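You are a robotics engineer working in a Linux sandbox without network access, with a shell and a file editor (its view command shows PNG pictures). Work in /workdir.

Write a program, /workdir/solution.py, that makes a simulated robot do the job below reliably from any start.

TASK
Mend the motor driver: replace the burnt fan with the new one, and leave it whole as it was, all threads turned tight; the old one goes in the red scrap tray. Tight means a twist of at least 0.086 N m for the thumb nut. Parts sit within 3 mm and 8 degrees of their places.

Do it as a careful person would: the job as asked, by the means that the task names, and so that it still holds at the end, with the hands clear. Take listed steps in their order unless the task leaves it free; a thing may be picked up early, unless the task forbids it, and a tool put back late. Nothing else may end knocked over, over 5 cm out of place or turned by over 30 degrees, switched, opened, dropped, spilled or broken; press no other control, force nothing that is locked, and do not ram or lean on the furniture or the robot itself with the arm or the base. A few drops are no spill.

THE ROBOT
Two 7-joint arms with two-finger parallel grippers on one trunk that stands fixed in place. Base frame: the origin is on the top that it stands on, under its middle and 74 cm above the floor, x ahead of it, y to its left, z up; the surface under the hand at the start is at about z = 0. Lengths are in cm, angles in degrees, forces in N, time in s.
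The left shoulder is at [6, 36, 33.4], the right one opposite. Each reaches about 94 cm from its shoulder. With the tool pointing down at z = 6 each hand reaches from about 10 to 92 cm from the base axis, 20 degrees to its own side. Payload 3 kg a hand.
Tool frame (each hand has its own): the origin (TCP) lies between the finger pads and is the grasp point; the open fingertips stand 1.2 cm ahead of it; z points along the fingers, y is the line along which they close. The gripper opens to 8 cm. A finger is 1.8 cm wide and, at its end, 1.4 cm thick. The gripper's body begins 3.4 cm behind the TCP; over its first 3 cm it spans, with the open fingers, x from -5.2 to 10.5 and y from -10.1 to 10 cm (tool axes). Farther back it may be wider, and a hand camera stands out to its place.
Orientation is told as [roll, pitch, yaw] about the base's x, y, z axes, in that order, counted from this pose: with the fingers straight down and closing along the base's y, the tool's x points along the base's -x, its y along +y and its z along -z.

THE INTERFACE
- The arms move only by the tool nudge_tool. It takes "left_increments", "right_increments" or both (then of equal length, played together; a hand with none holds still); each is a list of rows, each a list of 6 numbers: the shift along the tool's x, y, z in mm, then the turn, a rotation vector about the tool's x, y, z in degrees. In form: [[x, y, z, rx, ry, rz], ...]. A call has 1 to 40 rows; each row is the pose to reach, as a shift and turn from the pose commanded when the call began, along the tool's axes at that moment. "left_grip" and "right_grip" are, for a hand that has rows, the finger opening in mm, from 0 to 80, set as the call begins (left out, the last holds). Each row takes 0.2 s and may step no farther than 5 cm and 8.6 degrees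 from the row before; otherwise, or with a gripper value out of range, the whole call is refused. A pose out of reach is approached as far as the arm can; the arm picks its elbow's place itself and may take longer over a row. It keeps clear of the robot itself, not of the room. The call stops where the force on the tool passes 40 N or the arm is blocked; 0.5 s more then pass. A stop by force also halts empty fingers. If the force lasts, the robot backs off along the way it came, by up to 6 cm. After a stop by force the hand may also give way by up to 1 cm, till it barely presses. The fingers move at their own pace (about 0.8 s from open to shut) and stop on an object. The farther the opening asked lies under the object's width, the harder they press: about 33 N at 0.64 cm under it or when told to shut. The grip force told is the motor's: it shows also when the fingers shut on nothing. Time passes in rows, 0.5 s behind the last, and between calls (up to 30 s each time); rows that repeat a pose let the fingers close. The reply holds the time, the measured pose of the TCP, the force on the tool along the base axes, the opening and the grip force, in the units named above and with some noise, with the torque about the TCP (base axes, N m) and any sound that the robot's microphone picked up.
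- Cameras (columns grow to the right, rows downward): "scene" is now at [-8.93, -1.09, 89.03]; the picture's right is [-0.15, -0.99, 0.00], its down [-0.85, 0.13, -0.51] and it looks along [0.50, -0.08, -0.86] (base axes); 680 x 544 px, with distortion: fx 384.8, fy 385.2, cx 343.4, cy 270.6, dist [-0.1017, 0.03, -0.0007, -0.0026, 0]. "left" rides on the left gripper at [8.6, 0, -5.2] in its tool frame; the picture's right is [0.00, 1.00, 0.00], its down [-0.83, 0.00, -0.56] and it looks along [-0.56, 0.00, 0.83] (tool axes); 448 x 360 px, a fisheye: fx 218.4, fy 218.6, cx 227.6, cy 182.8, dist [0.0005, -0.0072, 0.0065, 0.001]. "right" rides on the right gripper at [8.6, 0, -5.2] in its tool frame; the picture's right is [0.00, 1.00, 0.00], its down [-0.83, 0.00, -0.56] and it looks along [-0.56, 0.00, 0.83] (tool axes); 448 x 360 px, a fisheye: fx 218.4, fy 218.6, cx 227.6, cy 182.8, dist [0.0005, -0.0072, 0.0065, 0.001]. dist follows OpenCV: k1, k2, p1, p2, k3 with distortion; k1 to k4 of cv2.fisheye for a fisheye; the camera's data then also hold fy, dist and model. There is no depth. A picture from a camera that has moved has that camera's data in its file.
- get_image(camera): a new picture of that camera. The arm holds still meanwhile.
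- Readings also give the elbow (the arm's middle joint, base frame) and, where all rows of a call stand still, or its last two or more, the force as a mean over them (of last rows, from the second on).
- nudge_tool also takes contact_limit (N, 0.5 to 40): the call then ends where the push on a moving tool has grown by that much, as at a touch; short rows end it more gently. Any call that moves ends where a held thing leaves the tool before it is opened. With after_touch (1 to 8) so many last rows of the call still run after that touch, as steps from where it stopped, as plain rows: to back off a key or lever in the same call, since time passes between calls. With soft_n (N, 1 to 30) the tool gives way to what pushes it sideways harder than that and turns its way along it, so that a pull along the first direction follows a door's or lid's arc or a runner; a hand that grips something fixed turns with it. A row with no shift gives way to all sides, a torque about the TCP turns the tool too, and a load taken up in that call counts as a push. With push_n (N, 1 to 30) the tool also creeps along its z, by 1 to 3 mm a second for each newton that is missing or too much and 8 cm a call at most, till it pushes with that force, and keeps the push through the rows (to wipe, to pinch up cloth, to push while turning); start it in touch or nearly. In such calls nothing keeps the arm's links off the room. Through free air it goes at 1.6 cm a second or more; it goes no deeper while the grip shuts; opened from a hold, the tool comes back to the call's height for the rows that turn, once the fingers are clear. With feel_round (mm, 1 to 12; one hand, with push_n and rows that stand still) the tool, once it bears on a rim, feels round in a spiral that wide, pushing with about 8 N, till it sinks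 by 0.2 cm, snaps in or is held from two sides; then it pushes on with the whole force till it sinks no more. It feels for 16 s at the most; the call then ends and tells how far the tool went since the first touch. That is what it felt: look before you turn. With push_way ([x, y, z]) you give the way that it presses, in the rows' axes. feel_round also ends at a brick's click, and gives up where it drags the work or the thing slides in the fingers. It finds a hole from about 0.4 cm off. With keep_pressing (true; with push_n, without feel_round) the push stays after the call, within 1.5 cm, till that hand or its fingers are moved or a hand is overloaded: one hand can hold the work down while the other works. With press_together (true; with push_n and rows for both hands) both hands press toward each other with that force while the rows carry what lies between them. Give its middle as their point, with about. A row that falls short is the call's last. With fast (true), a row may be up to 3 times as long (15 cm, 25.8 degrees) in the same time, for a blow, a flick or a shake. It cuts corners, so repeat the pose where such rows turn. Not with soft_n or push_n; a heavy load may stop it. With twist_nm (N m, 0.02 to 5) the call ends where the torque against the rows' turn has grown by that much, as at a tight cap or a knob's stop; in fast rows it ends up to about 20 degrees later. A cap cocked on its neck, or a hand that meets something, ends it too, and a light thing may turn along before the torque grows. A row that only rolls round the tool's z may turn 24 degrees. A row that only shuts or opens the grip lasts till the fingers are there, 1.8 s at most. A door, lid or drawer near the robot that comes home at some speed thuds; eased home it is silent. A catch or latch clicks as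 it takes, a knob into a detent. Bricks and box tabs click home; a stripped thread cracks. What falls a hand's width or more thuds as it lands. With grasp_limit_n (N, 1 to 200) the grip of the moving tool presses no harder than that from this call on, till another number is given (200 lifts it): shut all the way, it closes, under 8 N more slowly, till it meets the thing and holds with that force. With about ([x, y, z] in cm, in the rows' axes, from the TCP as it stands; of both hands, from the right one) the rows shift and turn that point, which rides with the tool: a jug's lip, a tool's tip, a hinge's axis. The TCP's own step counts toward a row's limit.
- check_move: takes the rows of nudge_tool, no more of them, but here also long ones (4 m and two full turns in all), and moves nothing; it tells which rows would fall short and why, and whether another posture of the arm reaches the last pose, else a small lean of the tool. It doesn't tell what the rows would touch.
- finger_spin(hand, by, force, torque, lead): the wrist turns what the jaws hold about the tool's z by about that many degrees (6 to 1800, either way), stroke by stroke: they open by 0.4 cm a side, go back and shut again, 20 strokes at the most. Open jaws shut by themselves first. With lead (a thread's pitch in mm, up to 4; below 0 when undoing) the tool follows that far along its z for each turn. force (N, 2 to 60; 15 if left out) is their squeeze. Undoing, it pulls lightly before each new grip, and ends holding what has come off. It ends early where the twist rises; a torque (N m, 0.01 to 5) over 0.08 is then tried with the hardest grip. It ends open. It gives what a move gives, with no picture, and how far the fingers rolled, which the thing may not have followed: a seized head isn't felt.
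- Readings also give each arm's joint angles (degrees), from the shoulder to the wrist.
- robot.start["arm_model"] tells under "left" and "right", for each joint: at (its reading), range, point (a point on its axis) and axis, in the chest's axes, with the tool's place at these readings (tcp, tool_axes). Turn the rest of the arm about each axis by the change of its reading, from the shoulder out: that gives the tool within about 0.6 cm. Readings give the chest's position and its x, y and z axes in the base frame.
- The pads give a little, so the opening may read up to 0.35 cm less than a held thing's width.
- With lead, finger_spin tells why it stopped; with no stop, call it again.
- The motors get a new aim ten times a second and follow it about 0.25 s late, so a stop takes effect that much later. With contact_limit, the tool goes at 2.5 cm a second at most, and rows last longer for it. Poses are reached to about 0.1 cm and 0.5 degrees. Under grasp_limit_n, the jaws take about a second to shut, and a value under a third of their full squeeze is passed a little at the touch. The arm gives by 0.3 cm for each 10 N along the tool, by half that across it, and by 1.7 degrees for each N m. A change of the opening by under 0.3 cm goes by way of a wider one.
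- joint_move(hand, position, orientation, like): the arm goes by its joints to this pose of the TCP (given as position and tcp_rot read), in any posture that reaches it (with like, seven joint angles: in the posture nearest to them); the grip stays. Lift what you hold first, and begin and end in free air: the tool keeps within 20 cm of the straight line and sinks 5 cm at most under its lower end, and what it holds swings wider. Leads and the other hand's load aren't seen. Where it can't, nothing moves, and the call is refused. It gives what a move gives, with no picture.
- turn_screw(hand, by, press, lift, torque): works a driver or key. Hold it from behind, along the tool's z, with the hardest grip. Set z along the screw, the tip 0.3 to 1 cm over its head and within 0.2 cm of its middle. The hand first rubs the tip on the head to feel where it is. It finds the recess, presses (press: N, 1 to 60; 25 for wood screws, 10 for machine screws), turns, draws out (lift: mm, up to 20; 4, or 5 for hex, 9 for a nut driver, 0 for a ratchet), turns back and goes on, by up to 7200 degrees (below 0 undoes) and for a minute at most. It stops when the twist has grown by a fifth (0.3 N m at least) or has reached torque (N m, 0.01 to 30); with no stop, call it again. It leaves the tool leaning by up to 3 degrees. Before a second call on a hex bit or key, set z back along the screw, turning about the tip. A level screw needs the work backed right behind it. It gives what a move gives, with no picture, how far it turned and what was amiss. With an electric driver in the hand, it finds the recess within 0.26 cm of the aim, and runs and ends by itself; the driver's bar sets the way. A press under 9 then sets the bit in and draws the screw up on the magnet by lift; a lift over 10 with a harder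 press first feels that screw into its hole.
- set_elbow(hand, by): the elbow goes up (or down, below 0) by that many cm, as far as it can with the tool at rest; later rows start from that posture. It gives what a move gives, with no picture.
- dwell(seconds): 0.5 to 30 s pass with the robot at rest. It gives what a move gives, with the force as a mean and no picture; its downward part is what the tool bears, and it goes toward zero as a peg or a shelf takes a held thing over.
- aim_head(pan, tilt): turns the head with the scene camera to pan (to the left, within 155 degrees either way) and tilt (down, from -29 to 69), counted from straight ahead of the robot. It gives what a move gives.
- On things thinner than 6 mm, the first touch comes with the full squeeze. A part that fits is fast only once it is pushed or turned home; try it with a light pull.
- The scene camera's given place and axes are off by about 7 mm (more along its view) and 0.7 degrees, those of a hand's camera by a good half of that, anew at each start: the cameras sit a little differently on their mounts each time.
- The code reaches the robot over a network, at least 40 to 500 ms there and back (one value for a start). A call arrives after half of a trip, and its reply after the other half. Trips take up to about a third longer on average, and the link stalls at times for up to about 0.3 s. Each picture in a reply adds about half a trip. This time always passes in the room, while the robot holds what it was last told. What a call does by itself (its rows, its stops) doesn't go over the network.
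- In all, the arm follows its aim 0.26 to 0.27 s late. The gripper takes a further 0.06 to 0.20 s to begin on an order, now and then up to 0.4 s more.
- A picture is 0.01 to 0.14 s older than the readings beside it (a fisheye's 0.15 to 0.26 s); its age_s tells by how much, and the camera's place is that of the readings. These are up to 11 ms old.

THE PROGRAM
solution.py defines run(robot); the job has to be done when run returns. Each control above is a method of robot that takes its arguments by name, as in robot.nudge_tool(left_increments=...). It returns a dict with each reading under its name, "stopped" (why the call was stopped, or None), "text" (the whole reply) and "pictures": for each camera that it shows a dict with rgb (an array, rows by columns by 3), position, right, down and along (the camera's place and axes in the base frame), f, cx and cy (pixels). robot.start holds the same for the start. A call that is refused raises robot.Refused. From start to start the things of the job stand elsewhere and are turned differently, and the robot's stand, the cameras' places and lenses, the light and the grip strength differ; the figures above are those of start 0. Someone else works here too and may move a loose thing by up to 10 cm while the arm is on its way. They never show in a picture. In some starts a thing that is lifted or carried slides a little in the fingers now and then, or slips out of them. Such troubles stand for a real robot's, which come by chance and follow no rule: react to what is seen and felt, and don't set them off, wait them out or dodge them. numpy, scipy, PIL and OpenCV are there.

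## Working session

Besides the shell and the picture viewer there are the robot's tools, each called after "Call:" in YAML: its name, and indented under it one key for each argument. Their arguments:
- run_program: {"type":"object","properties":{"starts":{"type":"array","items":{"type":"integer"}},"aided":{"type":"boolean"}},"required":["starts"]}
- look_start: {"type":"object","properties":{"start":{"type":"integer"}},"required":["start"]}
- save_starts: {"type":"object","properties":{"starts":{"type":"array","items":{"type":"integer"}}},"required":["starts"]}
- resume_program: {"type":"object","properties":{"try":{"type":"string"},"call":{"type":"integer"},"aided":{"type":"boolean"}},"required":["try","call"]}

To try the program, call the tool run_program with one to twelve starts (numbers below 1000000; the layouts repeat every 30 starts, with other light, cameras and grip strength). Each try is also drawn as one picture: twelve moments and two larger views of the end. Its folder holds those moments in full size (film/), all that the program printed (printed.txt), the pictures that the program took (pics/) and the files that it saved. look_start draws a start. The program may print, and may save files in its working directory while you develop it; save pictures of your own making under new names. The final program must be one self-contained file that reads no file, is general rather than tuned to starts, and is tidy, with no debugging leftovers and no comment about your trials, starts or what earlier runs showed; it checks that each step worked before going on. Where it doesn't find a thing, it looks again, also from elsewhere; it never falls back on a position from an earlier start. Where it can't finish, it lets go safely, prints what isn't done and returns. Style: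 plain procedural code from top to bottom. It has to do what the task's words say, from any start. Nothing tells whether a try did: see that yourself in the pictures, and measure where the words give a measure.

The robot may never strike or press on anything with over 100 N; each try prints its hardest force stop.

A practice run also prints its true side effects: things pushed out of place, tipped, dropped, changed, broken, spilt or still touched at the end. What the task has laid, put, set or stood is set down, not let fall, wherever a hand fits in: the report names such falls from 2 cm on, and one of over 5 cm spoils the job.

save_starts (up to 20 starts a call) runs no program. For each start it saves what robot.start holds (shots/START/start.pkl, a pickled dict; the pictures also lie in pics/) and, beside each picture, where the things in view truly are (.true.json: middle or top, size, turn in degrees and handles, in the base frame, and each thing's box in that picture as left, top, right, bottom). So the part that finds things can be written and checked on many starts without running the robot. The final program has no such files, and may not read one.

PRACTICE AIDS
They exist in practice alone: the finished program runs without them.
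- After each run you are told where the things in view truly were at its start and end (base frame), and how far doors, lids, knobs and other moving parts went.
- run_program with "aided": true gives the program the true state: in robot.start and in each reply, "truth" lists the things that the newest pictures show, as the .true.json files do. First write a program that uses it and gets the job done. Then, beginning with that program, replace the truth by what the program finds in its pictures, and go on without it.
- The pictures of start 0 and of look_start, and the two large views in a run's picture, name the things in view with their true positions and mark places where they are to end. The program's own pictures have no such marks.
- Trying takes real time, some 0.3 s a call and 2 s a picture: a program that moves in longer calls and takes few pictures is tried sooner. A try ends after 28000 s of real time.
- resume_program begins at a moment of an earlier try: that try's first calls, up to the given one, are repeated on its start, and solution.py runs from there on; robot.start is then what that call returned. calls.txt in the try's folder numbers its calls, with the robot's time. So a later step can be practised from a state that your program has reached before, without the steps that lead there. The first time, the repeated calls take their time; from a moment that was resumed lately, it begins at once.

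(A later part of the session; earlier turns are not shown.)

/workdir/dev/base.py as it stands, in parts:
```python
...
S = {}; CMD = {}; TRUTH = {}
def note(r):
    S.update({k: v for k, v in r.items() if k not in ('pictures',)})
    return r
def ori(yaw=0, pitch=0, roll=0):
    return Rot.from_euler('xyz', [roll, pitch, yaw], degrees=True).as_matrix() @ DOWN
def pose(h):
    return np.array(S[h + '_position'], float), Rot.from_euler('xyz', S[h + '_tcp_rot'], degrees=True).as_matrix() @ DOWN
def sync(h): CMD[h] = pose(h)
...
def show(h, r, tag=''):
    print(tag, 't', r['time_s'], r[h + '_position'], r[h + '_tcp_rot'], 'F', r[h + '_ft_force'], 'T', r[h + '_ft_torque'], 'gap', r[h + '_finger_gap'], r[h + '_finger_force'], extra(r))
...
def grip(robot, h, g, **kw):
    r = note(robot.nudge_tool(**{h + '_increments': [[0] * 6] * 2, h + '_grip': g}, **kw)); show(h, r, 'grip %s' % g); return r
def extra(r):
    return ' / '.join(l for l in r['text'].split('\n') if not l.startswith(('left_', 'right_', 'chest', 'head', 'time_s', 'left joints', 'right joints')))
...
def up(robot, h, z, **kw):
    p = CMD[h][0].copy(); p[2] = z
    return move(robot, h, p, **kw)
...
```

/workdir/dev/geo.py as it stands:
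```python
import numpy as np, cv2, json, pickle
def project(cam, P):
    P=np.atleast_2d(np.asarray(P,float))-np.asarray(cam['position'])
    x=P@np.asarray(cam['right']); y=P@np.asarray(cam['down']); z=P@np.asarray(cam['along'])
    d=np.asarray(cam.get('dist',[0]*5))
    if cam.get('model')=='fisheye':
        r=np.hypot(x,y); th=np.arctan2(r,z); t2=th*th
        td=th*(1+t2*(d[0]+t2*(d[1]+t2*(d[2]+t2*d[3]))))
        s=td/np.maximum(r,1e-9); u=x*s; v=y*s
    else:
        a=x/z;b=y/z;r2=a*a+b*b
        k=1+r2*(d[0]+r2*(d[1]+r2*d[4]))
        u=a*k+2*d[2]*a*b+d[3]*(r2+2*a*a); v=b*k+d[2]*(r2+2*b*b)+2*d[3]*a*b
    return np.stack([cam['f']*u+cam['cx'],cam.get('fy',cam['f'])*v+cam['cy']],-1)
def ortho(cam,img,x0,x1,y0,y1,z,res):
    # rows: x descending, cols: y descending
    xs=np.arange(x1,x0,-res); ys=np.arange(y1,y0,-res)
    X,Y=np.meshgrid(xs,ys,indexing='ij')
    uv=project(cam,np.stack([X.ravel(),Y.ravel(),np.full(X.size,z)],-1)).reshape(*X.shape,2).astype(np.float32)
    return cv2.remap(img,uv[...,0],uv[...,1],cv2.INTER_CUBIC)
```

View /tmp/a.png

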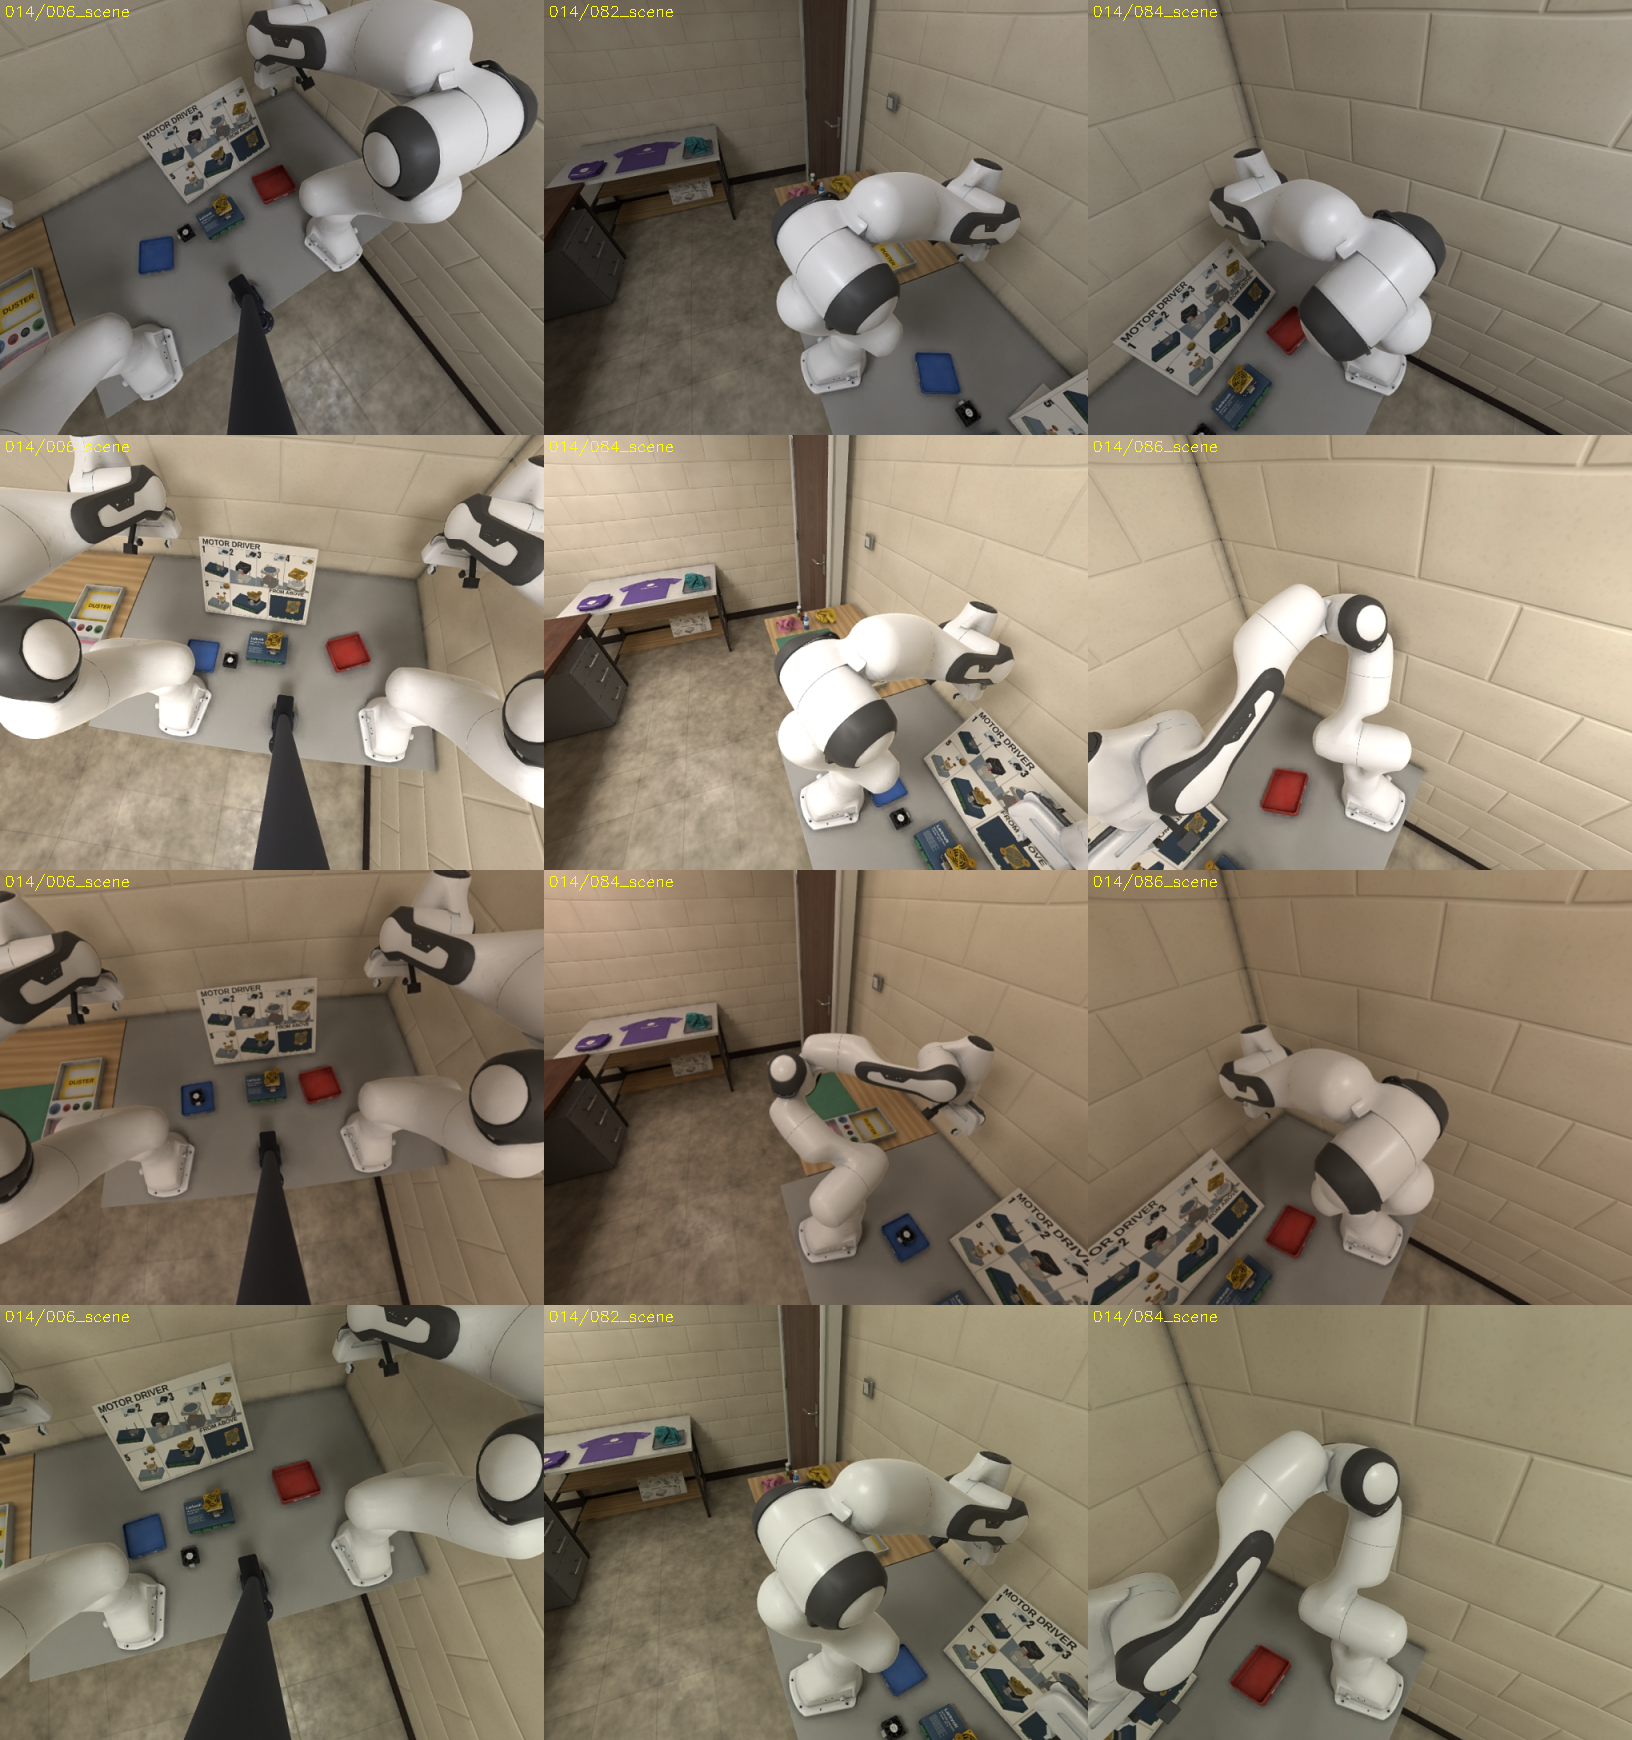

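```bash
cd /workdir; cat > dev/kin.py <<'E'
from scipy.optimize import least_squares
def fk(m,q):
    R=np.eye(3); p=np.zeros(3)
    for pt,ax,a0,a in zip(m['point'],m['axis'],m['at'],q):
        T=Rot.from_rotvec(np.array(ax)*np.radians(a-a0)).as_matrix()
        p=p+R@(np.array(pt)-T@pt); R=R@T
    return p+R@m['tcp']+[0,0,33.4], R@np.array(m['tool_axes']).T
def ik(m,h,p,R,yaw):
    sg=-1 if h=='left' else 1
    az=np.degrees(np.arctan2(p[1]-m['point'][0][1],p[0]-6))
    q0=np.array([sg*az,10,0,120,0,50,sg*(az-yaw)]); lo,hi=np.array(m['range']).T
    def res(q):
        a,B=fk(m,q); return np.r_[a-p,Rot.from_matrix(B@R.T).as_rotvec(degrees=True),0.01*q[2]]
    s=least_squares(res,np.clip(q0,lo+1,hi-1),bounds=(lo,hi))
    return s.x,np.linalg.norm(s.fun[:6])
def jm(robot,h,p,yaw,pitch=0):
    R=ori(yaw,pitch); q,e=ik(robot.start['arm_model'][h],h,np.array(p,float),R,yaw)
    t0=S['time_s']
    try: r=note(robot.joint_move(hand=h,position=[float(v) for v in p],orientation=[0,pitch,(yaw+180)%360-180],like=[float(v) for v in q]))
    except robot.Refused as x:
        print('REFUSED',h,p,yaw,pitch,x,q.round(),round(e,2)); return
    CMD[h]=(np.array(p,float),R)
    print('jm',h,np.round(p,2),yaw,pitch,'dt %.1f'%(r['time_s']-t0),'err',((pose(h)[0]-p)*10).round(1),Rot.from_matrix(pose(h)[1]@R.T).as_rotvec(degrees=True).round(1),'like',q.round(),'e %.2f'%e,'got',np.round(r[h+'_joint angles']),r[h+'_elbow'],extra(r))
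    return r
E
cat dev/base.py dev/kin.py > solution.py; cat >> solution.py <<'E'
def run(robot):
    note(robot.start)
    g=[t for t in robot.start['truth'] if t['name']=='fan guard'][0]['centre']; c=np.array([g[0],g[1],0])
    for h in ('left','right'):
        sync(h); up(robot,h,max(36,CMD[h][0][2]),quiet=True)
    jm(robot,'left',[42,44,36],0); jm(robot,'right',[45,-36,36],0)
    h='left'
    jm(robot,h,c+[0,0,34],0); jm(robot,h,c+[0,0,18],0); jm(robot,h,c+[0,0,13],-90); jm(robot,h,c+[0,0,13],-180); jm(robot,h,c+[0,0,13],0)
    for d in ([0.05,0,0],[0.1,0,0],[0.1,0.05,0],[0.1,0.1,0],[0.3,0.1,0],[0.3,0.1,-0.5],[0.32,0.1,-0.5],[2,2,-0.5]):
        jm(robot,h,c+[0,0,13]+d,0)
    r=note(robot.dwell(seconds=1)); show(h,r,'dwell')
    grip(robot,h,30)
    r=note(robot.nudge_tool(left_increments=[[0,0,-2,0,0,0]])); show(h,r,'up2')
    jm(robot,h,[40,35,13],0); jm(robot,h,[22,-22,13],-60); jm(robot,h,[22,-29,13],-60);jm(robot,h,[22,-29,4],-60);jm(robot,h,[22,-29,13],-60);jm(robot,h,c+[0,0,14],0);jm(robot,h,c+[0,0,34],0)
    jm(robot,h,[10,80,45],90)
    robot.get_image(camera='scene')
    h='right'
    jm(robot,h,c+[0,0,34],0);jm(robot,h,c+[0,0,16],90)
    for xy,pl in (((9,20.7),-41),((12.2,22.9),103),((14.3,18.9),-84),((13.8,17.4),-179),((16,21.5),-22),((20,22.1),-1),((21.2,23.4),165),((25.3,24.9),111)):
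        for k in range(2):
            yaw=(pl+180*k+59)%360-59
            for pitch in (0,15,-15,30,-30):
                if jm(robot,h,[xy[0],xy[1],14],yaw,pitch):
                    p0,R0=CMD[h]; d=R0.T@np.array([0,0,-122.])
                    t=robot.check_move(right_increments=[[float(v) for v in d]+[0,0,0]])['text']; print('     ',t)
                    if 'every' in t: break
    robot.get_image(camera='scene')
    jm(robot,h,c+[0,0,16],90);jm(robot,h,c+[0,0,34],0); jm(robot,'right',[45,-36,36],0)
E
```

```text
(no output)
```

Call:
run_program:
  starts: [24]
  aided: true

```text
start 24: the program ran to its end; ended at 145 s after 103 calls; force stops 0; side effects: none; picture: runs/015_start24/film.png
truly, at the start (base frame, cm): new fan middle [13.4, 17.4, 1.0], turned -89.0 degrees; dust filter middle [27.1, 6.3, 7.4], turned -90.0 degrees; fan guard middle [27.1, 6.3, 8.3], turned -90.0 degrees; thumb nut middle [25.1, 8.3, 9.5], turned -90.0 degrees; thumb nut middle [29.1, 4.3, 9.5], turned -90.0 degrees; burnt fan middle [26.7, 6.3, 6.0], turned -90.0 degrees; red scrap tray top [30.1, -21.8, 0.4], turned -87.0 degrees; motor driver leaflet middle [53.8, 11.1, 13.3], turned -82.0 degrees; scrap tray middle [30.1, -21.8, 1.5], turned -87.0 degrees; spares tray middle [24.4, 31.0, 0.7], turned -85.0 degrees
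truly, at the end (base frame, cm): new fan middle [13.4, 17.4, 1.0], turned -89.0 degrees; dust filter middle [27.1, 6.3, 7.4], turned -90.0 degrees; fan guard middle [27.1, 6.3, 8.3], turned -90.0 degrees; thumb nut middle [25.1, 8.3, 9.5], turned -90.0 degrees; thumb nut middle [29.1, 4.3, 9.5], turned -90.0 degrees; burnt fan middle [26.7, 6.3, 6.0], turned -90.0 degrees; red scrap tray top [30.1, -21.8, 0.4], turned -87.0 degrees; scrap tray middle [30.1, -21.8, 1.5], turned -87.0 degrees
truly, parts that move: new fan rotor turns from 0 (shut) to 360 (open) degrees: -0 at the start, -0 to -0 on the way, -0 at the end
1  0.1] [-0.2  0.1 -0. ] like [ 80.  22.  -0. 120.  -0.  38. -78.] e 0.00 got [ 79.  22.   1. 120.  -1.  39. -77.] [9.53, -17.05, 59.64] 
      every row is in reach
jm right [20.  22.1 14. ] -1 0 dt 4.6 err [-0.4  0.2 -0.1] [-0.  -0.1  0.2] like [ 76.  24.  -0. 117.  -0.  39.  77.] e 0.00 got [ 79.  24.  -2. 117.   1.  40.  76.] [10.18, -16.33, 58.89] 
      every row is in reach
jm right [20.  22.1 14. ] 179 0 dt 5.0 err [0.1 0.1 0. ] [ 0.   0.  -0.2] like [  76.   24.   -0.  117.   -0.   39. -103.] e 0.00 got [  73.   24.    4.  117.   -2.   40. -101.] [11.22, -16.65, 59.1] 
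      every row is in reach
jm right [21.2 23.4 14. ] 165 0 dt 1.2 err [-0.6  0.6 -0.1] [-0.2  0.1  0. ] like [ 76.  26.   0. 113.  -0.  41. -89.] e 0.00 got [ 74.  26.   2. 113.  -1.  41. -89.] [11.56, -15.73, 58.2] 
      every row is in reach
jm right [21.2 23.4 14. ] -15 0 dt 5.1 err [ 0.3 -0.2 -0.6] [ 0.1 -0.   0. ] like [ 76.  26.   0. 113.  -0.  41.  91.] e 0.00 got [ 75.  26.   1. 114.  -0.  41.  91.] [11.28, -15.81, 58.32] 
      right hand would fall short: row 1 (row 1: the arm would meet the robot's body; short by 7.2 cm and 0.0 degrees; no clear posture reaches the last pose from here; it does with the tool turned by [4.0, 14.0, 0.0] degrees about the base axes)
jm right [21.2 23.4 14. ] -15 15 dt 1.5 err [ 0.2 -0.3  0.2] [0.1 0.2 0.2] like [ 73.  26.   0. 112.  22.  44.  72.] e 0.00 got [ 74.  26.  -1. 112.  22.  44.  71.] [12.18, -15.43, 57.96] 
      every row is in reach
jm right [25.3 24.9 14. ] 111 0 dt 3.5 err [-0.1  0.6  0.2] [-0.1 -0.1  0.1] like [ 72.  29.   0. 107.  -0.  43. -39.] e 0.00 got [ 70.  30.   3. 107.  -2.  44. -37.] [13.54, -14.3, 56.78] 
      every row is in reach
jm right [25.3 24.9 14. ] 291 0 dt 4.9 err [-0.2  0.1 -0.2] [-0.2  0.   0.1] like [  53.   31.   21.  107.  -15.   45. -209.] e 0.01 got [  51.   32.   23.  107.  -17.   45. -208.] [17.89, -16.0, 56.13] 
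      every row is in reach
jm right [27.1  6.3 16. ] 90 0 dt 5.3 err [-0.5  0.   0.5] [ 0.1 -0.2 -0.1] like [ 63.   4.  -0. 143.  -0.  33. -27.] e 0.00 got [ 63.   4.   0. 143.  -0.  33. -26.] [10.83, -26.57, 64.22] 
jm right [27.1  6.3 34. ] 0 0 dt 2.9 err [-0.1  0.3  0.5] [ 0.1 -0.1  0. ] like [ 63. -13.  -0. 132.  -0.  61.  63.] e 0.00 got [ 58. -13.   5. 132.   1.  61.  63.] [5.71, -35.18, 65.85] 
jm right [ 45 -36  36] 0 0 dt 2.6 err [-0.1 -0.1  0.2] [ 0.1 -0.1  0.1] like [ -0. -29.   0. 143.  -0.  66.  -0.] e 0.00 got [  0. -29.  -0. 144.   0.  66.  -0.] [-2.25, -35.87, 64.72]
```

```bash
cd /workdir; cat runs/015_start24/printed.txt | cut -c1-330 | sed 's/  */ /g'
```

```text
jm left [42 44 36] 0 0 dt 1.4 err [-0.5 0.2 0. ] [-0.1 0. 0. ] like [-13. -33. -0. 147. 0. 67. -13.] e 0.00 got [-12. -33. -0. 147. -0. 67. -12.] [-4.28, 33.85, 64.39] 
jm right [ 45 -36 36] 0 0 dt 1.9 err [-0.3 -0.1 -0.2] [-0.2 -0.1 0.2] like [ -0. -29. 0. 143. -0. 66. -0.] e 0.00 got [ 0. -29. -0. 144. -0. 66. 0.] [-2.16, -36.0, 65.33] 
jm left [27.1 6.3 34. ] 0 0 dt 2.7 err [-0.1 -0.1 -0.3] [ 0.1 -0.1 0. ] like [ 55. -33. -0. 150. 0. 64. 55.] e 0.00 got [ 53. -33. 2. 150. 1. 64. 54.] [-0.46, 44.12, 64.28] 
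jm left [27.1 6.3 18. ] 0 0 dt 1.6 err [-0.1 -0.1 -0.1] [0. 0. 0.] like [ 55. -16. 0. 162. 0. 34. 55.] e 0.00 got [ 51. -16. 4. 162. 2. 34. 53.] [5.41, 36.49, 66.2] 
jm left [27.1 6.3 13. ] -90 0 dt 3.0 err [-0.4 -0.5 0.3] [ 0.1 -0. -0.1] like [ 55. -6. 0. 163. -0. 23. -35.] e 0.00 got [ 56. -6. -1. 163. -1. 24. -35.] [8.98, 31.98, 65.85] 
jm left [27.1 6.3 13. ] -180 0 dt 2.9 err [-0.3 -0.2 0.1] [ 0. 0. -0.2] like [ 55. -6. 0. 163. -0. 23. -125.] e 0.00 got [ 56. -6. -2. 163. -1. 23. -125.] [8.98, 31.98, 65.85] 
jm left [27.1 6.3 13. ] 0 0 dt 5.1 err [-0.3 0.4 -0.5] [-0.1 -0.2 -0. ] like [ 55. -6. 0. 163. -0. 23. 55.] e 0.00 got [ 51. -6. 4. 163. 1. 23. 54.] [8.64, 31.88, 65.71] 
jm left [27.15 6.3 13. ] 0 0 dt 0.8 err [-0.8 0.3 -0.5] [-0.1 -0.2 -0.1] like [ 55. -6. 0. 163. -0. 23. 55.] e 0.00 got [ 51. -6. 4. 163. 1. 23. 54.] [8.64, 31.88, 65.71] 
jm left [27.2 6.3 13. ] 0 0 dt 0.9 err [-0.1 0. -0.3] [-0.1 -0.2 -0.1] like [ 54. -6. 0. 163. -0. 23. 54.] e 0.00 got [ 51. -6. 4. 163. 1. 23. 54.] [8.87, 32.0, 65.73] 
jm left [27.2 6.35 13. ] 0 0 dt 0.8 err [-0.2 -0.5 -0.3] [-0.1 -0.2 -0.1] like [ 54. -6. 0. 163. -0. 23. 54.] e 0.00 got [ 51. -6. 4. 163. 1. 23. 54.] [8.87, 32.0, 65.73] 
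jm left [27.2 6.4 13. ] 0 0 dt 0.8 err [ 0.1 -0.1 -0.3] [-0.1 -0.2 -0.1] like [ 54. -6. 0. 163. -0. 23. 54.] e 0.00 got [ 51. -6. 4. 163. 1. 23. 54.] [8.49, 31.85, 66.0] 
jm left [27.4 6.4 13. ] 0 0 dt 0.9 err [-0.2 0.2 -0.4] [-0.1 -0.2 -0.1] like [ 54. -6. 0. 163. -0. 23. 54.] e 0.00 got [ 51. -6. 4. 163. 1. 23. 54.] [8.52, 32.12, 65.77] 
jm left [27.4 6.4 12.5] 0 0 dt 0.9 err [-0. 0.4 0.3] [-0.1 -0.2 -0.1] like [ 54. -5. 0. 163. -0. 22. 54.] e 0.00 got [ 51. -5. 4. 163. 1. 22. 54.] [8.95, 31.69, 65.66] 
jm left [27.42 6.4 12.5 ] 0 0 dt 0.8 err [-0.3 0.4 0.4] [-0.1 -0.2 -0.1] like [ 54. -5. 0. 163. -0. 22. 54.] e 0.00 got [ 51. -5. 4. 163. 1. 22. 54.] [8.95, 31.69, 65.66] 
jm left [29.1 8.3 12.5] 0 0 dt 1.0 err [-0.5 0.3 -0.2] [-0.1 -0.1 -0.1] like [ 50. -6. 0. 163. -0. 22. 50.] e 0.00 got [ 49. -6. 2. 164. 0. 22. 50.] [9.25, 31.94, 65.74] 
dwell t 29.5 [29.05, 8.32, 12.48] [-0.1, -0.2, -0.1] F [-0.2, -0.1, -0.7] T [0.0, 0.0, 0.03] gap 8.01 0.1 
grip 30 t 30.9 [29.05, 8.32, 12.47] [-0.1, -0.2, -0.1] F [0.2, -0.6, 0.1] T [0.0, 0.03, 0.0] gap 3.02 0.0 
up2 t 31.6 [29.08, 8.4, 12.66] [-0.1, -0.2, -0.1] F [0.7, -0.8, -0.4] T [-0.01, -0.01, -0.01] gap 3.02 0.0 
jm left [40 35 13] 0 0 dt 2.2 err [0.2 0.5 0. ] [-0.2 -0.2 -0.1] like [ 2. -10. 0. 167. 0. 23. 2.] e 0.00 got [ 3. -10. -1. 167. -0. 22. 2.] [8.87, 36.03, 65.81] 
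jm left [ 22 -22 13] -60 0 dt 2.9 err [ 0. 0. -0.6] [0.1 0.1 0.2] like [ 75. 25. -0. 116. -0. 39. 15.] e 0.00 got [ 74. 25. 1. 116. -0. 39. 15.] [11.98, 15.88, 58.5] 
REFUSED left [22, -29, 13] -60 0 it found no way there; nothing moved [76. 35. -0. 99. -0. 46. 16.] 0.0
REFUSED left [22, -29, 4] -60 0 it found no way there; nothing moved [76. 45. -0. 97. -0. 38. 16.] 0.0
REFUSED left [22, -29, 13] -60 0 it found no way there; nothing moved [76. 35. -0. 99. -0. 46. 16.] 0.0
jm left [27.1 6.3 14. ] 0 0 dt 2.5 err [-0.2 0.2 0.2] [ 0. -0.2 0.3] like [ 55. -8. 0. 163. -0. 25. 55.] e 0.00 got [ 57. -8. -2. 163. -1. 25. 56.] [8.41, 33.15, 65.86] 
jm left [27.1 6.3 34. ] 0 0 dt 1.7 err [ 0.3 -0.1 0.3] [ 0.1 -0.2 0.2] like [ 55. -33. -0. 150. 0. 64. 55.] e 0.00 got [ 52. -33. 3. 150. 2. 64. 54.] [-0.8, 43.83, 64.13] 
jm left [10 80 45] 90 0 dt 4.7 err [-0.5 0.1 -0.4] [ 0.1 -0.1 -0.2] like [-85. -21. -0. 124. 0. 78. 5.] e 0.00 got [-82. -22. -2. 124. -1. 78. 6.] [5.21, 32.22, 65.91] 
jm right [27.1 6.3 34. ] 0 0 dt 2.6 err [-0.2 0.2 -0.1] [-0.1 -0.3 -0.1] like [ 63. -13. -0. 132. -0. 61. 63.] e 0.00 got [ 61. -13. 3. 132. 0. 61. 63.] [6.25, -35.42, 66.16] 
jm right [27.1 6.3 16. ] 90 0 dt 3.0 err [ 0.1 -0.3 0.2] [0. 0. 0.2] like [ 63. 4. -0. 143. -0. 33. -27.] e 0.00 got [ 62. 4. 1. 143. -0. 33. -27.] [10.5, -26.71, 64.48] 
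jm right [ 9. 20.7 14. ] -41 0 dt 4.3 err [-0.1 -0.1 -0.3] [-0.2 0.1 -0. ] like [110. 21. -23. 123. 13. 38. 119.] e 0.01 got [110. 21. -23. 123. 13. 38. 119.] [2.8, -17.65, 60.0] 
 right hand would fall short: row 1 (row 1: the arm would meet the robot's body; short by 8.5 cm and 0.0 degrees; no clear posture reaches the last pose from here; it does with the tool turned by [20.0, 23.0, 0.0] degrees about the base axes)
jm right [ 9. 20.7 14. ] -41 15 dt 1.6 err [ 0. 0. -0.1] [ 0.1 0. -0. ] like [ 86. 18. 0. 129. 27. 27. 104.] e 0.00 got [ 85. 18. 1. 129. 27. 26. 104.] [7.33, -18.45, 60.94] 
 right hand would fall short: row 1 (row 1: the arm would meet the robot's body; short by 6.2 cm and 0.0 degrees; no clear posture reaches the last pose from here; it does with the tool turned by [10.0, 11.0, 0.0] degrees about the base axes)
REFUSED right [9, 20.7, 14] -41 -15 it found no way there; nothing moved [136. 34. -49. 115. 18. 53. 119.] 0.01
jm right [ 9. 20.7 14. ] -41 30 dt 1.9 err [-0.1 0. 0. ] [0.1 0.1 0.2] like [ 85. 18. 0. 129. 61. 27. 72.] e 0.00 got [ 81. 18. 5. 130. 60. 26. 73.] [8.22, -18.76, 61.02] 
 every row is in reach
jm right [ 9. 20.7 14. ] 139 0 dt 3.8 err [ 0.4 0.2 -0.3] [-0. 0.1 0. ] like [ 87. 19. -0. 124. -0. 37. -52.] e 0.00 got [ 84. 20. 3. 124. -1. 37. -51.] [7.44, -17.6, 60.32] 
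 right hand would fall short: row 1 (row 1: the arm would meet the robot's body; short by 8.9 cm and 0.0 degrees; no clear posture reaches the last pose from here; it does with the tool turned by [-1.0, 15.0, 0.0] degrees about the base axes)
REFUSED right [9, 20.7, 14] 139 15 it found no way there; nothing moved [ 90. 23. -0. 115. -14. 52. -39.] 0.0
jm right [ 9. 20.7 14. ] 139 -15 dt 1.7 err [-0.2 0.3 -0.5] [-0.1 -0. 0.1] like [ 86. 18. 0. 129. 27. 27. -76.] e 0.00 got [ 83. 18. 3. 129. 25. 27. -75.] [7.33, -18.56, 61.04] 
 every row is in reach
REFUSED right [12.2, 22.9, 14] 103 0 it found no way there; nothing moved [ 84. 23. -0. 118. -0. 39. -19.] 0.0
REFUSED right [12.2, 22.9, 14] 103 15 it found no way there; nothing moved [ 85. 29. -0. 105. -5. 60. -15.] 0.0
jm right [12.2 22.9 14. ] 103 -15 dt 2.2 err [0.3 0. 0.1] [ 0.3 0.2 -0.1] like [ 84. 20. 0. 128. 15. 18. -32.] e 0.00 got [ 87. 20. -2. 128. 18. 18. -34.] [7.29, -17.59, 60.16] 
 right hand would fall short: row 1 (row 1: the arm would meet the robot's body; short by 7.4 cm and 0.0 degrees; no clear posture reaches the last pose from here; it does with the tool turned by [-3.0, 14.0, 4.0] degrees about the base axes)
REFUSED right [12.2, 22.9, 14] 103 30 it found no way there; nothing moved [ 87. 38. -0. 90. -8. 81. -13.] 0.0
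jm right [12.2 22.9 14. ] 103 -30 dt 2.4 err [-0.2 -0.1 0.5] [0.2 0.2 0.1] like [ 90. 21. 0. 128. 73. 7. -84.] e 0.00 got [ 87. 21. 3. 128. 72. 6. -84.] [6.99, -17.12, 60.14] 
 every row is in reach
REFUSED right [12.2, 22.9, 14] 283 0 it found no way there; nothing moved [ 84. 23. -0. 118. -0. 39. -199.] 0.0
jm right [12.2 22.9 14. ] 283 15 dt 3.9 err [-0.1 -0.1 0.2] [-0.1 0.1 0. ] like [ 79. 20. 5. 128. 10. 18. -209.] e 0.00 got [ 77. 20. 7. 128. 9. 18. -208.] [9.3, -17.64, 60.25] 
 right hand would fall short: row 1 (row 1: the arm would meet the other arm; short by 11.2 cm and 0.0 degrees; no clear posture reaches the last pose from here; it does with the tool turned by [29.0, 7.0, 0.0] degrees about the base axes)
REFUSED right [12.2, 22.9, 14] 283 -15 it found no way there; nothing moved [ 85. 29. -0. 105. -5. 60. -195.] 0.0
jm right [12.2 22.9 14. ] 283 30 dt 2.1 err [ 0.1 -0.6 -0.3] [-0.2 0. 0.2] like [ 47. 26. 32. 135. -21. -4. -189.] e 0.01 got [ 45. 26. 33. 134. -26. -3. -186.] [16.7, -18.67, 59.05] 
 right hand would fall short: row 1 (row 1: the arm would meet the robot's body; short by 4.4 cm and 0.0 degrees; no clear posture reaches the last pose from here; it does with the tool turned by [8.0, 11.0, 5.0] degrees about the base axes)
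REFUSED right [12.2, 22.9, 14] 283 -30 it found no way there; nothing moved [ 87. 38. -0. 90. -8. 81. -193.] 0.0
jm right [14.3 18.9 14. ] 276 0 dt 1.9 err [-0.5 0.1 -0.2] [-0.1 -0. -0.1] like [ 81. 18. -0. 126. -0. 36. -195.] e 0.00 got [ 77. 18. 4. 126. -2. 36. -193.] [9.23, -18.74, 60.91] 
 right hand would fall short: row 1 (row 1: the arm would meet the robot's body; short by 8.5 cm and 0.0 degrees; no clear posture reaches the last pose from here; it does with the tool turned by [9.0, 12.0, 0.0] degrees about the base axes)
jm right [14.3 18.9 14. ] 276 15 dt 1.5 err [-0.3 -0.2 0.2] [-0. 0.2 -0.1] like [ 82. 15. -0. 136. 14. 15. -207.] e 0.00 got [ 83. 15. -0. 136. 15. 15. -208.] [8.01, -19.59, 61.62] 
 right hand would fall short: row 1 (row 1: the arm would meet the robot's body; short by 2.1 cm and 0.0 degrees; another posture of the arm reaches the last pose)
REFUSED right [14.3, 18.9, 14] 276 -15 it found no way there; nothing moved [ 82. 24. -0. 114. -4. 57. -191.] 0.0
jm right [14.3 18.9 14. ] 276 30 dt 2.5 err [ 0.4 0.2 -0.2] [ 0.1 -0.1 -0.2] like [ 48. 21. 23. 139. -49. -8. -158.] e 0.02 got [ 50. 21. 22. 140. -44. -8. -162.] [15.58, -19.94, 60.27] 
 every row is in reach
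jm right [14.3 18.9 14. ] 96 0 dt 4.4 err [0.3 0. 0.1] [-0. 0.1 -0. ] like [ 81. 18. -0. 126. -0. 36. -15.] e 0.00 got [ 79. 18. 2. 126. -1. 36. -14.] [8.95, -18.54, 61.13] 
 every row is in reach
jm right [13.8 17.4 14. ] 181 0 dt 2.9 err [-0.1 -0.3 0. ] [-0.1 0.1 0. ] like [ 82. 16. -0. 130. -0. 35. -99.] e 0.00 got [ 82. 16. -0. 130. 0. 35. -100.] [8.36, -19.53, 61.57] 
 right hand would fall short: row 1 (row 1: the arm would meet the robot's body; short by 3.3 cm and 0.0 degrees; another posture of the arm reaches the last pose)
jm right [13.8 17.4 14. ] 181 15 dt 1.6 err [ 0. -0.2 -0.3] [-0.1 -0. 0.1] like [ 84. 16. -0. 130. -26. 35. -75.] e 0.00 got [ 84. 16. -0. 130. -26. 36. -76.] [7.61, -19.52, 61.38] 
 right hand would fall short: row 1 (row 1: the arm would meet the robot's body; short by 9.8 cm and 0.0 degrees; no clear posture reaches the last pose from here; it does with the tool turned by [14.0, 0.0, 4.0] degrees about the base axes)
jm right [13.8 17.4 14. ] 181 -15 dt 2.0 err [-0.3 -0.3 0.4] [ 0. -0.2 0.2] like [ 79. 17. 0. 126. 22. 42. -120.] e 0.00 got [ 77. 17. 2. 126. 21. 42. -119.] [9.55, -19.19, 61.41] 
 every row is in reach
jm right [13.8 17.4 14. ] 1 0 dt 5.6 err [ 0. -0.2 -0.2] [-0. 0.2 -0.2] like [ 82. 16. -0. 130. -0. 35. 81.] e 0.00 got [ 83. 16. -1. 130. 1. 35. 80.] [8.26, -19.63, 61.83] 
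 right hand would fall short: row 1 (row 1: the arm would meet the robot's body; short by 2.1 cm and 0.0 degrees; another posture of the arm reaches the last pose)
jm right [13.8 17.4 14. ] 1 15 dt 1.5 err [0.4 0.2 0.2] [0.3 0. 0.2] like [ 79. 17. 0. 126. 22. 42. 60.] e 0.00 got [ 79. 17. 0. 126. 22. 42. 60.] [9.45, -18.98, 61.19] 
 every row is in reach
jm right [16. 21.5 14. ] -22 0 dt 1.9 err [-0.2 0.1 0.1] [ 0. 0. -0.3] like [ 80. 22. -0. 120. -0. 38. 102.] e 0.00 got [ 80. 22. 1. 120. -0. 38. 103.] [9.3, -16.8, 59.56] 
 right hand would fall short: row 1 (row 1: the arm would meet the robot's body; short by 8.5 cm and 0.0 degrees; no clear posture reaches the last pose from here; it does with the tool turned by [6.0, 14.0, 0.0] degrees about the base axes)
jm right [16. 21.5 14. ] -22 15 dt 1.5 err [0.1 0.1 0.4] [-0. -0.1 -0.1] like [ 78. 21. 0. 121. 25. 38. 80.] e 0.00 got [ 77. 21. 1. 121. 24. 37. 81.] [10.1, -17.09, 59.66] 
 right hand would fall short: row 1 (row 1: the arm would meet the robot's body; short by 3.8 cm and 0.0 degrees; another posture of the arm reaches the last pose)
REFUSED right [16, 21.5, 14] -22 -15 it found no way there; nothing moved [ 86. 23. -3. 116. -19. 46. 119.] 0.0
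jm right [16. 21.5 14. ] -22 30 dt 1.7 err [-0.2 -0.2 -0.1] [-0. -0. 0.2] like [ 74. 22. 0. 120. 46. 44. 61.] e 0.00 got [ 72. 22. 2. 120. 45. 44. 61.] [11.63, -17.12, 59.27] 
 every row is in reach
jm right [16. 21.5 14. ] 158 0 dt 4.1 err [-0.2 0.1 0.1] [-0.2 0.1 -0. ] like [ 80. 22. -0. 120. -0. 38. -78.] e 0.00 got [ 79. 22. 1. 120. -1. 39. -77.] [9.53, -17.05, 59.64] 
 every row is in reach
jm right [20. 22.1 14. ] -1 0 dt 4.6 err [-0.4 0.2 -0.1] [-0. -0.1 0.2] like [ 76. 24. -0. 117. -0. 39. 77.] e 0.00 got [ 79. 24. -2. 117. 1. 40. 76.] [10.18, -16.33, 58.89] 
 every row is in reach
jm right [20. 22.1 14. ] 179 0 dt 5.0 err [0.1 0.1 0. ] [ 0. 0. -0.2] like [ 76. 24. -0. 117. -0. 39. -103.] e 0.00 got [ 73. 24. 4. 117. -2. 40. -101.] [11.22, -16.65, 59.1] 
 every row is in reach
jm right [21.2 23.4 14. ] 165 0 dt 1.2 err [-0.6 0.6 -0.1] [-0.2 0.1 0. ] like [ 76. 26. 0. 113. -0. 41. -89.] e 0.00 got [ 74. 26. 2. 113. -1. 41. -89.] [11.56, -15.73, 58.2] 
 every row is in reach
jm right [21.2 23.4 14. ] -15 0 dt 5.1 err [ 0.3 -0.2 -0.6] [ 0.1 -0. 0. ] like [ 76. 26. 0. 113. -0. 41. 91.] e 0.00 got [ 75. 26. 1. 114. -0. 41. 91.] [11.28, -15.81, 58.32] 
 right hand would fall short: row 1 (row 1: the arm would meet the robot's body; short by 7.2 cm and 0.0 degrees; no clear posture reaches the last pose from here; it does with the tool turned by [4.0, 14.0, 0.0] degrees about the base axes)
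jm right [21.2 23.4 14. ] -15 15 dt 1.5 err [ 0.2 -0.3 0.2] [0.1 0.2 0.2] like [ 73. 26. 0. 112. 22. 44. 72.] e 0.00 got [ 74. 26. -1. 112. 22. 44. 71.] [12.18, -15.43, 57.96] 
 every row is in reach
jm right [25.3 24.9 14. ] 111 0 dt 3.5 err [-0.1 0.6 0.2] [-0.1 -0.1 0.1] like [ 72. 29. 0. 107. -0. 43. -39.] e 0.00 got [ 70. 30. 3. 107. -2. 44. -37.] [13.54, -14.3, 56.78] 
 every row is in reach
jm right [25.3 24.9 14. ] 291 0 dt 4.9 err [-0.2 0.1 -0.2] [-0.2 0. 0.1] like [ 53. 31. 21. 107. -15. 45. -209.] e 0.01 got [ 51. 32. 23. 107. -17. 45. -208.] [17.89, -16.0, 56.13] 
 every row is in reach
jm right [27.1 6.3 16. ] 90 0 dt 5.3 err [-0.5 0. 0.5] [ 0.1 -0.2 -0.1] like [ 63. 4. -0. 143. -0. 33. -27.] e 0.00 got [ 63. 4. 0. 143. -0. 33. -26.] [10.83, -26.57, 64.22] 
jm right [27.1 6.3 34. ] 0 0 dt 2.9 err [-0.1 0.3 0.5] [ 0.1 -0.1 0. ] like [ 63. -13. -0. 132. -0. 61. 63.] e 0.00 got [ 58. -13. 5. 132. 1. 61. 63.] [5.71, -35.18, 65.85] 
jm right [ 45 -36 36] 0 0 dt 2.6 err [-0.1 -0.1 0.2] [ 0.1 -0.1 0.1] like [ -0. -29. 0. 143. -0. 66. -0.] e 0.00 got [ 0. -29. -0. 144. 0. 66. -0.] [-2.25, -35.87, 64.72] 
```

```bash
cd /workdir; cat > dev/ld.py <<'E'
import json,cv2,numpy as np,glob
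def load(f):
    c=json.load(open(f[:-4]+'.json')); c['rgb']=cv2.imread(f)[...,::-1].copy(); return c
E
cat runs/014_start7/pics/010_left.json; ls runs/014_start7/pics | grep left.png | tr '\n' ' '; python3 - <<'E'
import sys; sys.path.insert(0,'dev')
from geo import *; from ld import *
fs=sorted(glob.glob('runs/014_start7/pics/*left.png'))[1:]
ims=[]
for f in (fs[1],fs[5],fs[6]):
    c=load(f); ims.append(ortho(c,c['rgb'],27.1-4,27.1+4,6.3-4,6.3+4,8.8,8/520)[:520,:520,::-1])
row2=[]
for f in (fs[1],fs[5],fs[6]):
    c=load(f); row2.append(ortho(c,c['rgb'],26-9,26+9,8.8-9,8.8+9,4,18/520)[:520,:520,::-1])
cv2.imwrite('/tmp/a.png',np.vstack([np.hstack(ims),np.hstack(row2)]))
E
```

```text
000_left.png 011_left.png 014_left.png 018_left.png 021_left.png 026_left.png 029_left.png 033_left.png 036_left.png 040_left.png cat: runs/014_start7/pics/010_left.json: No such file or directory
```

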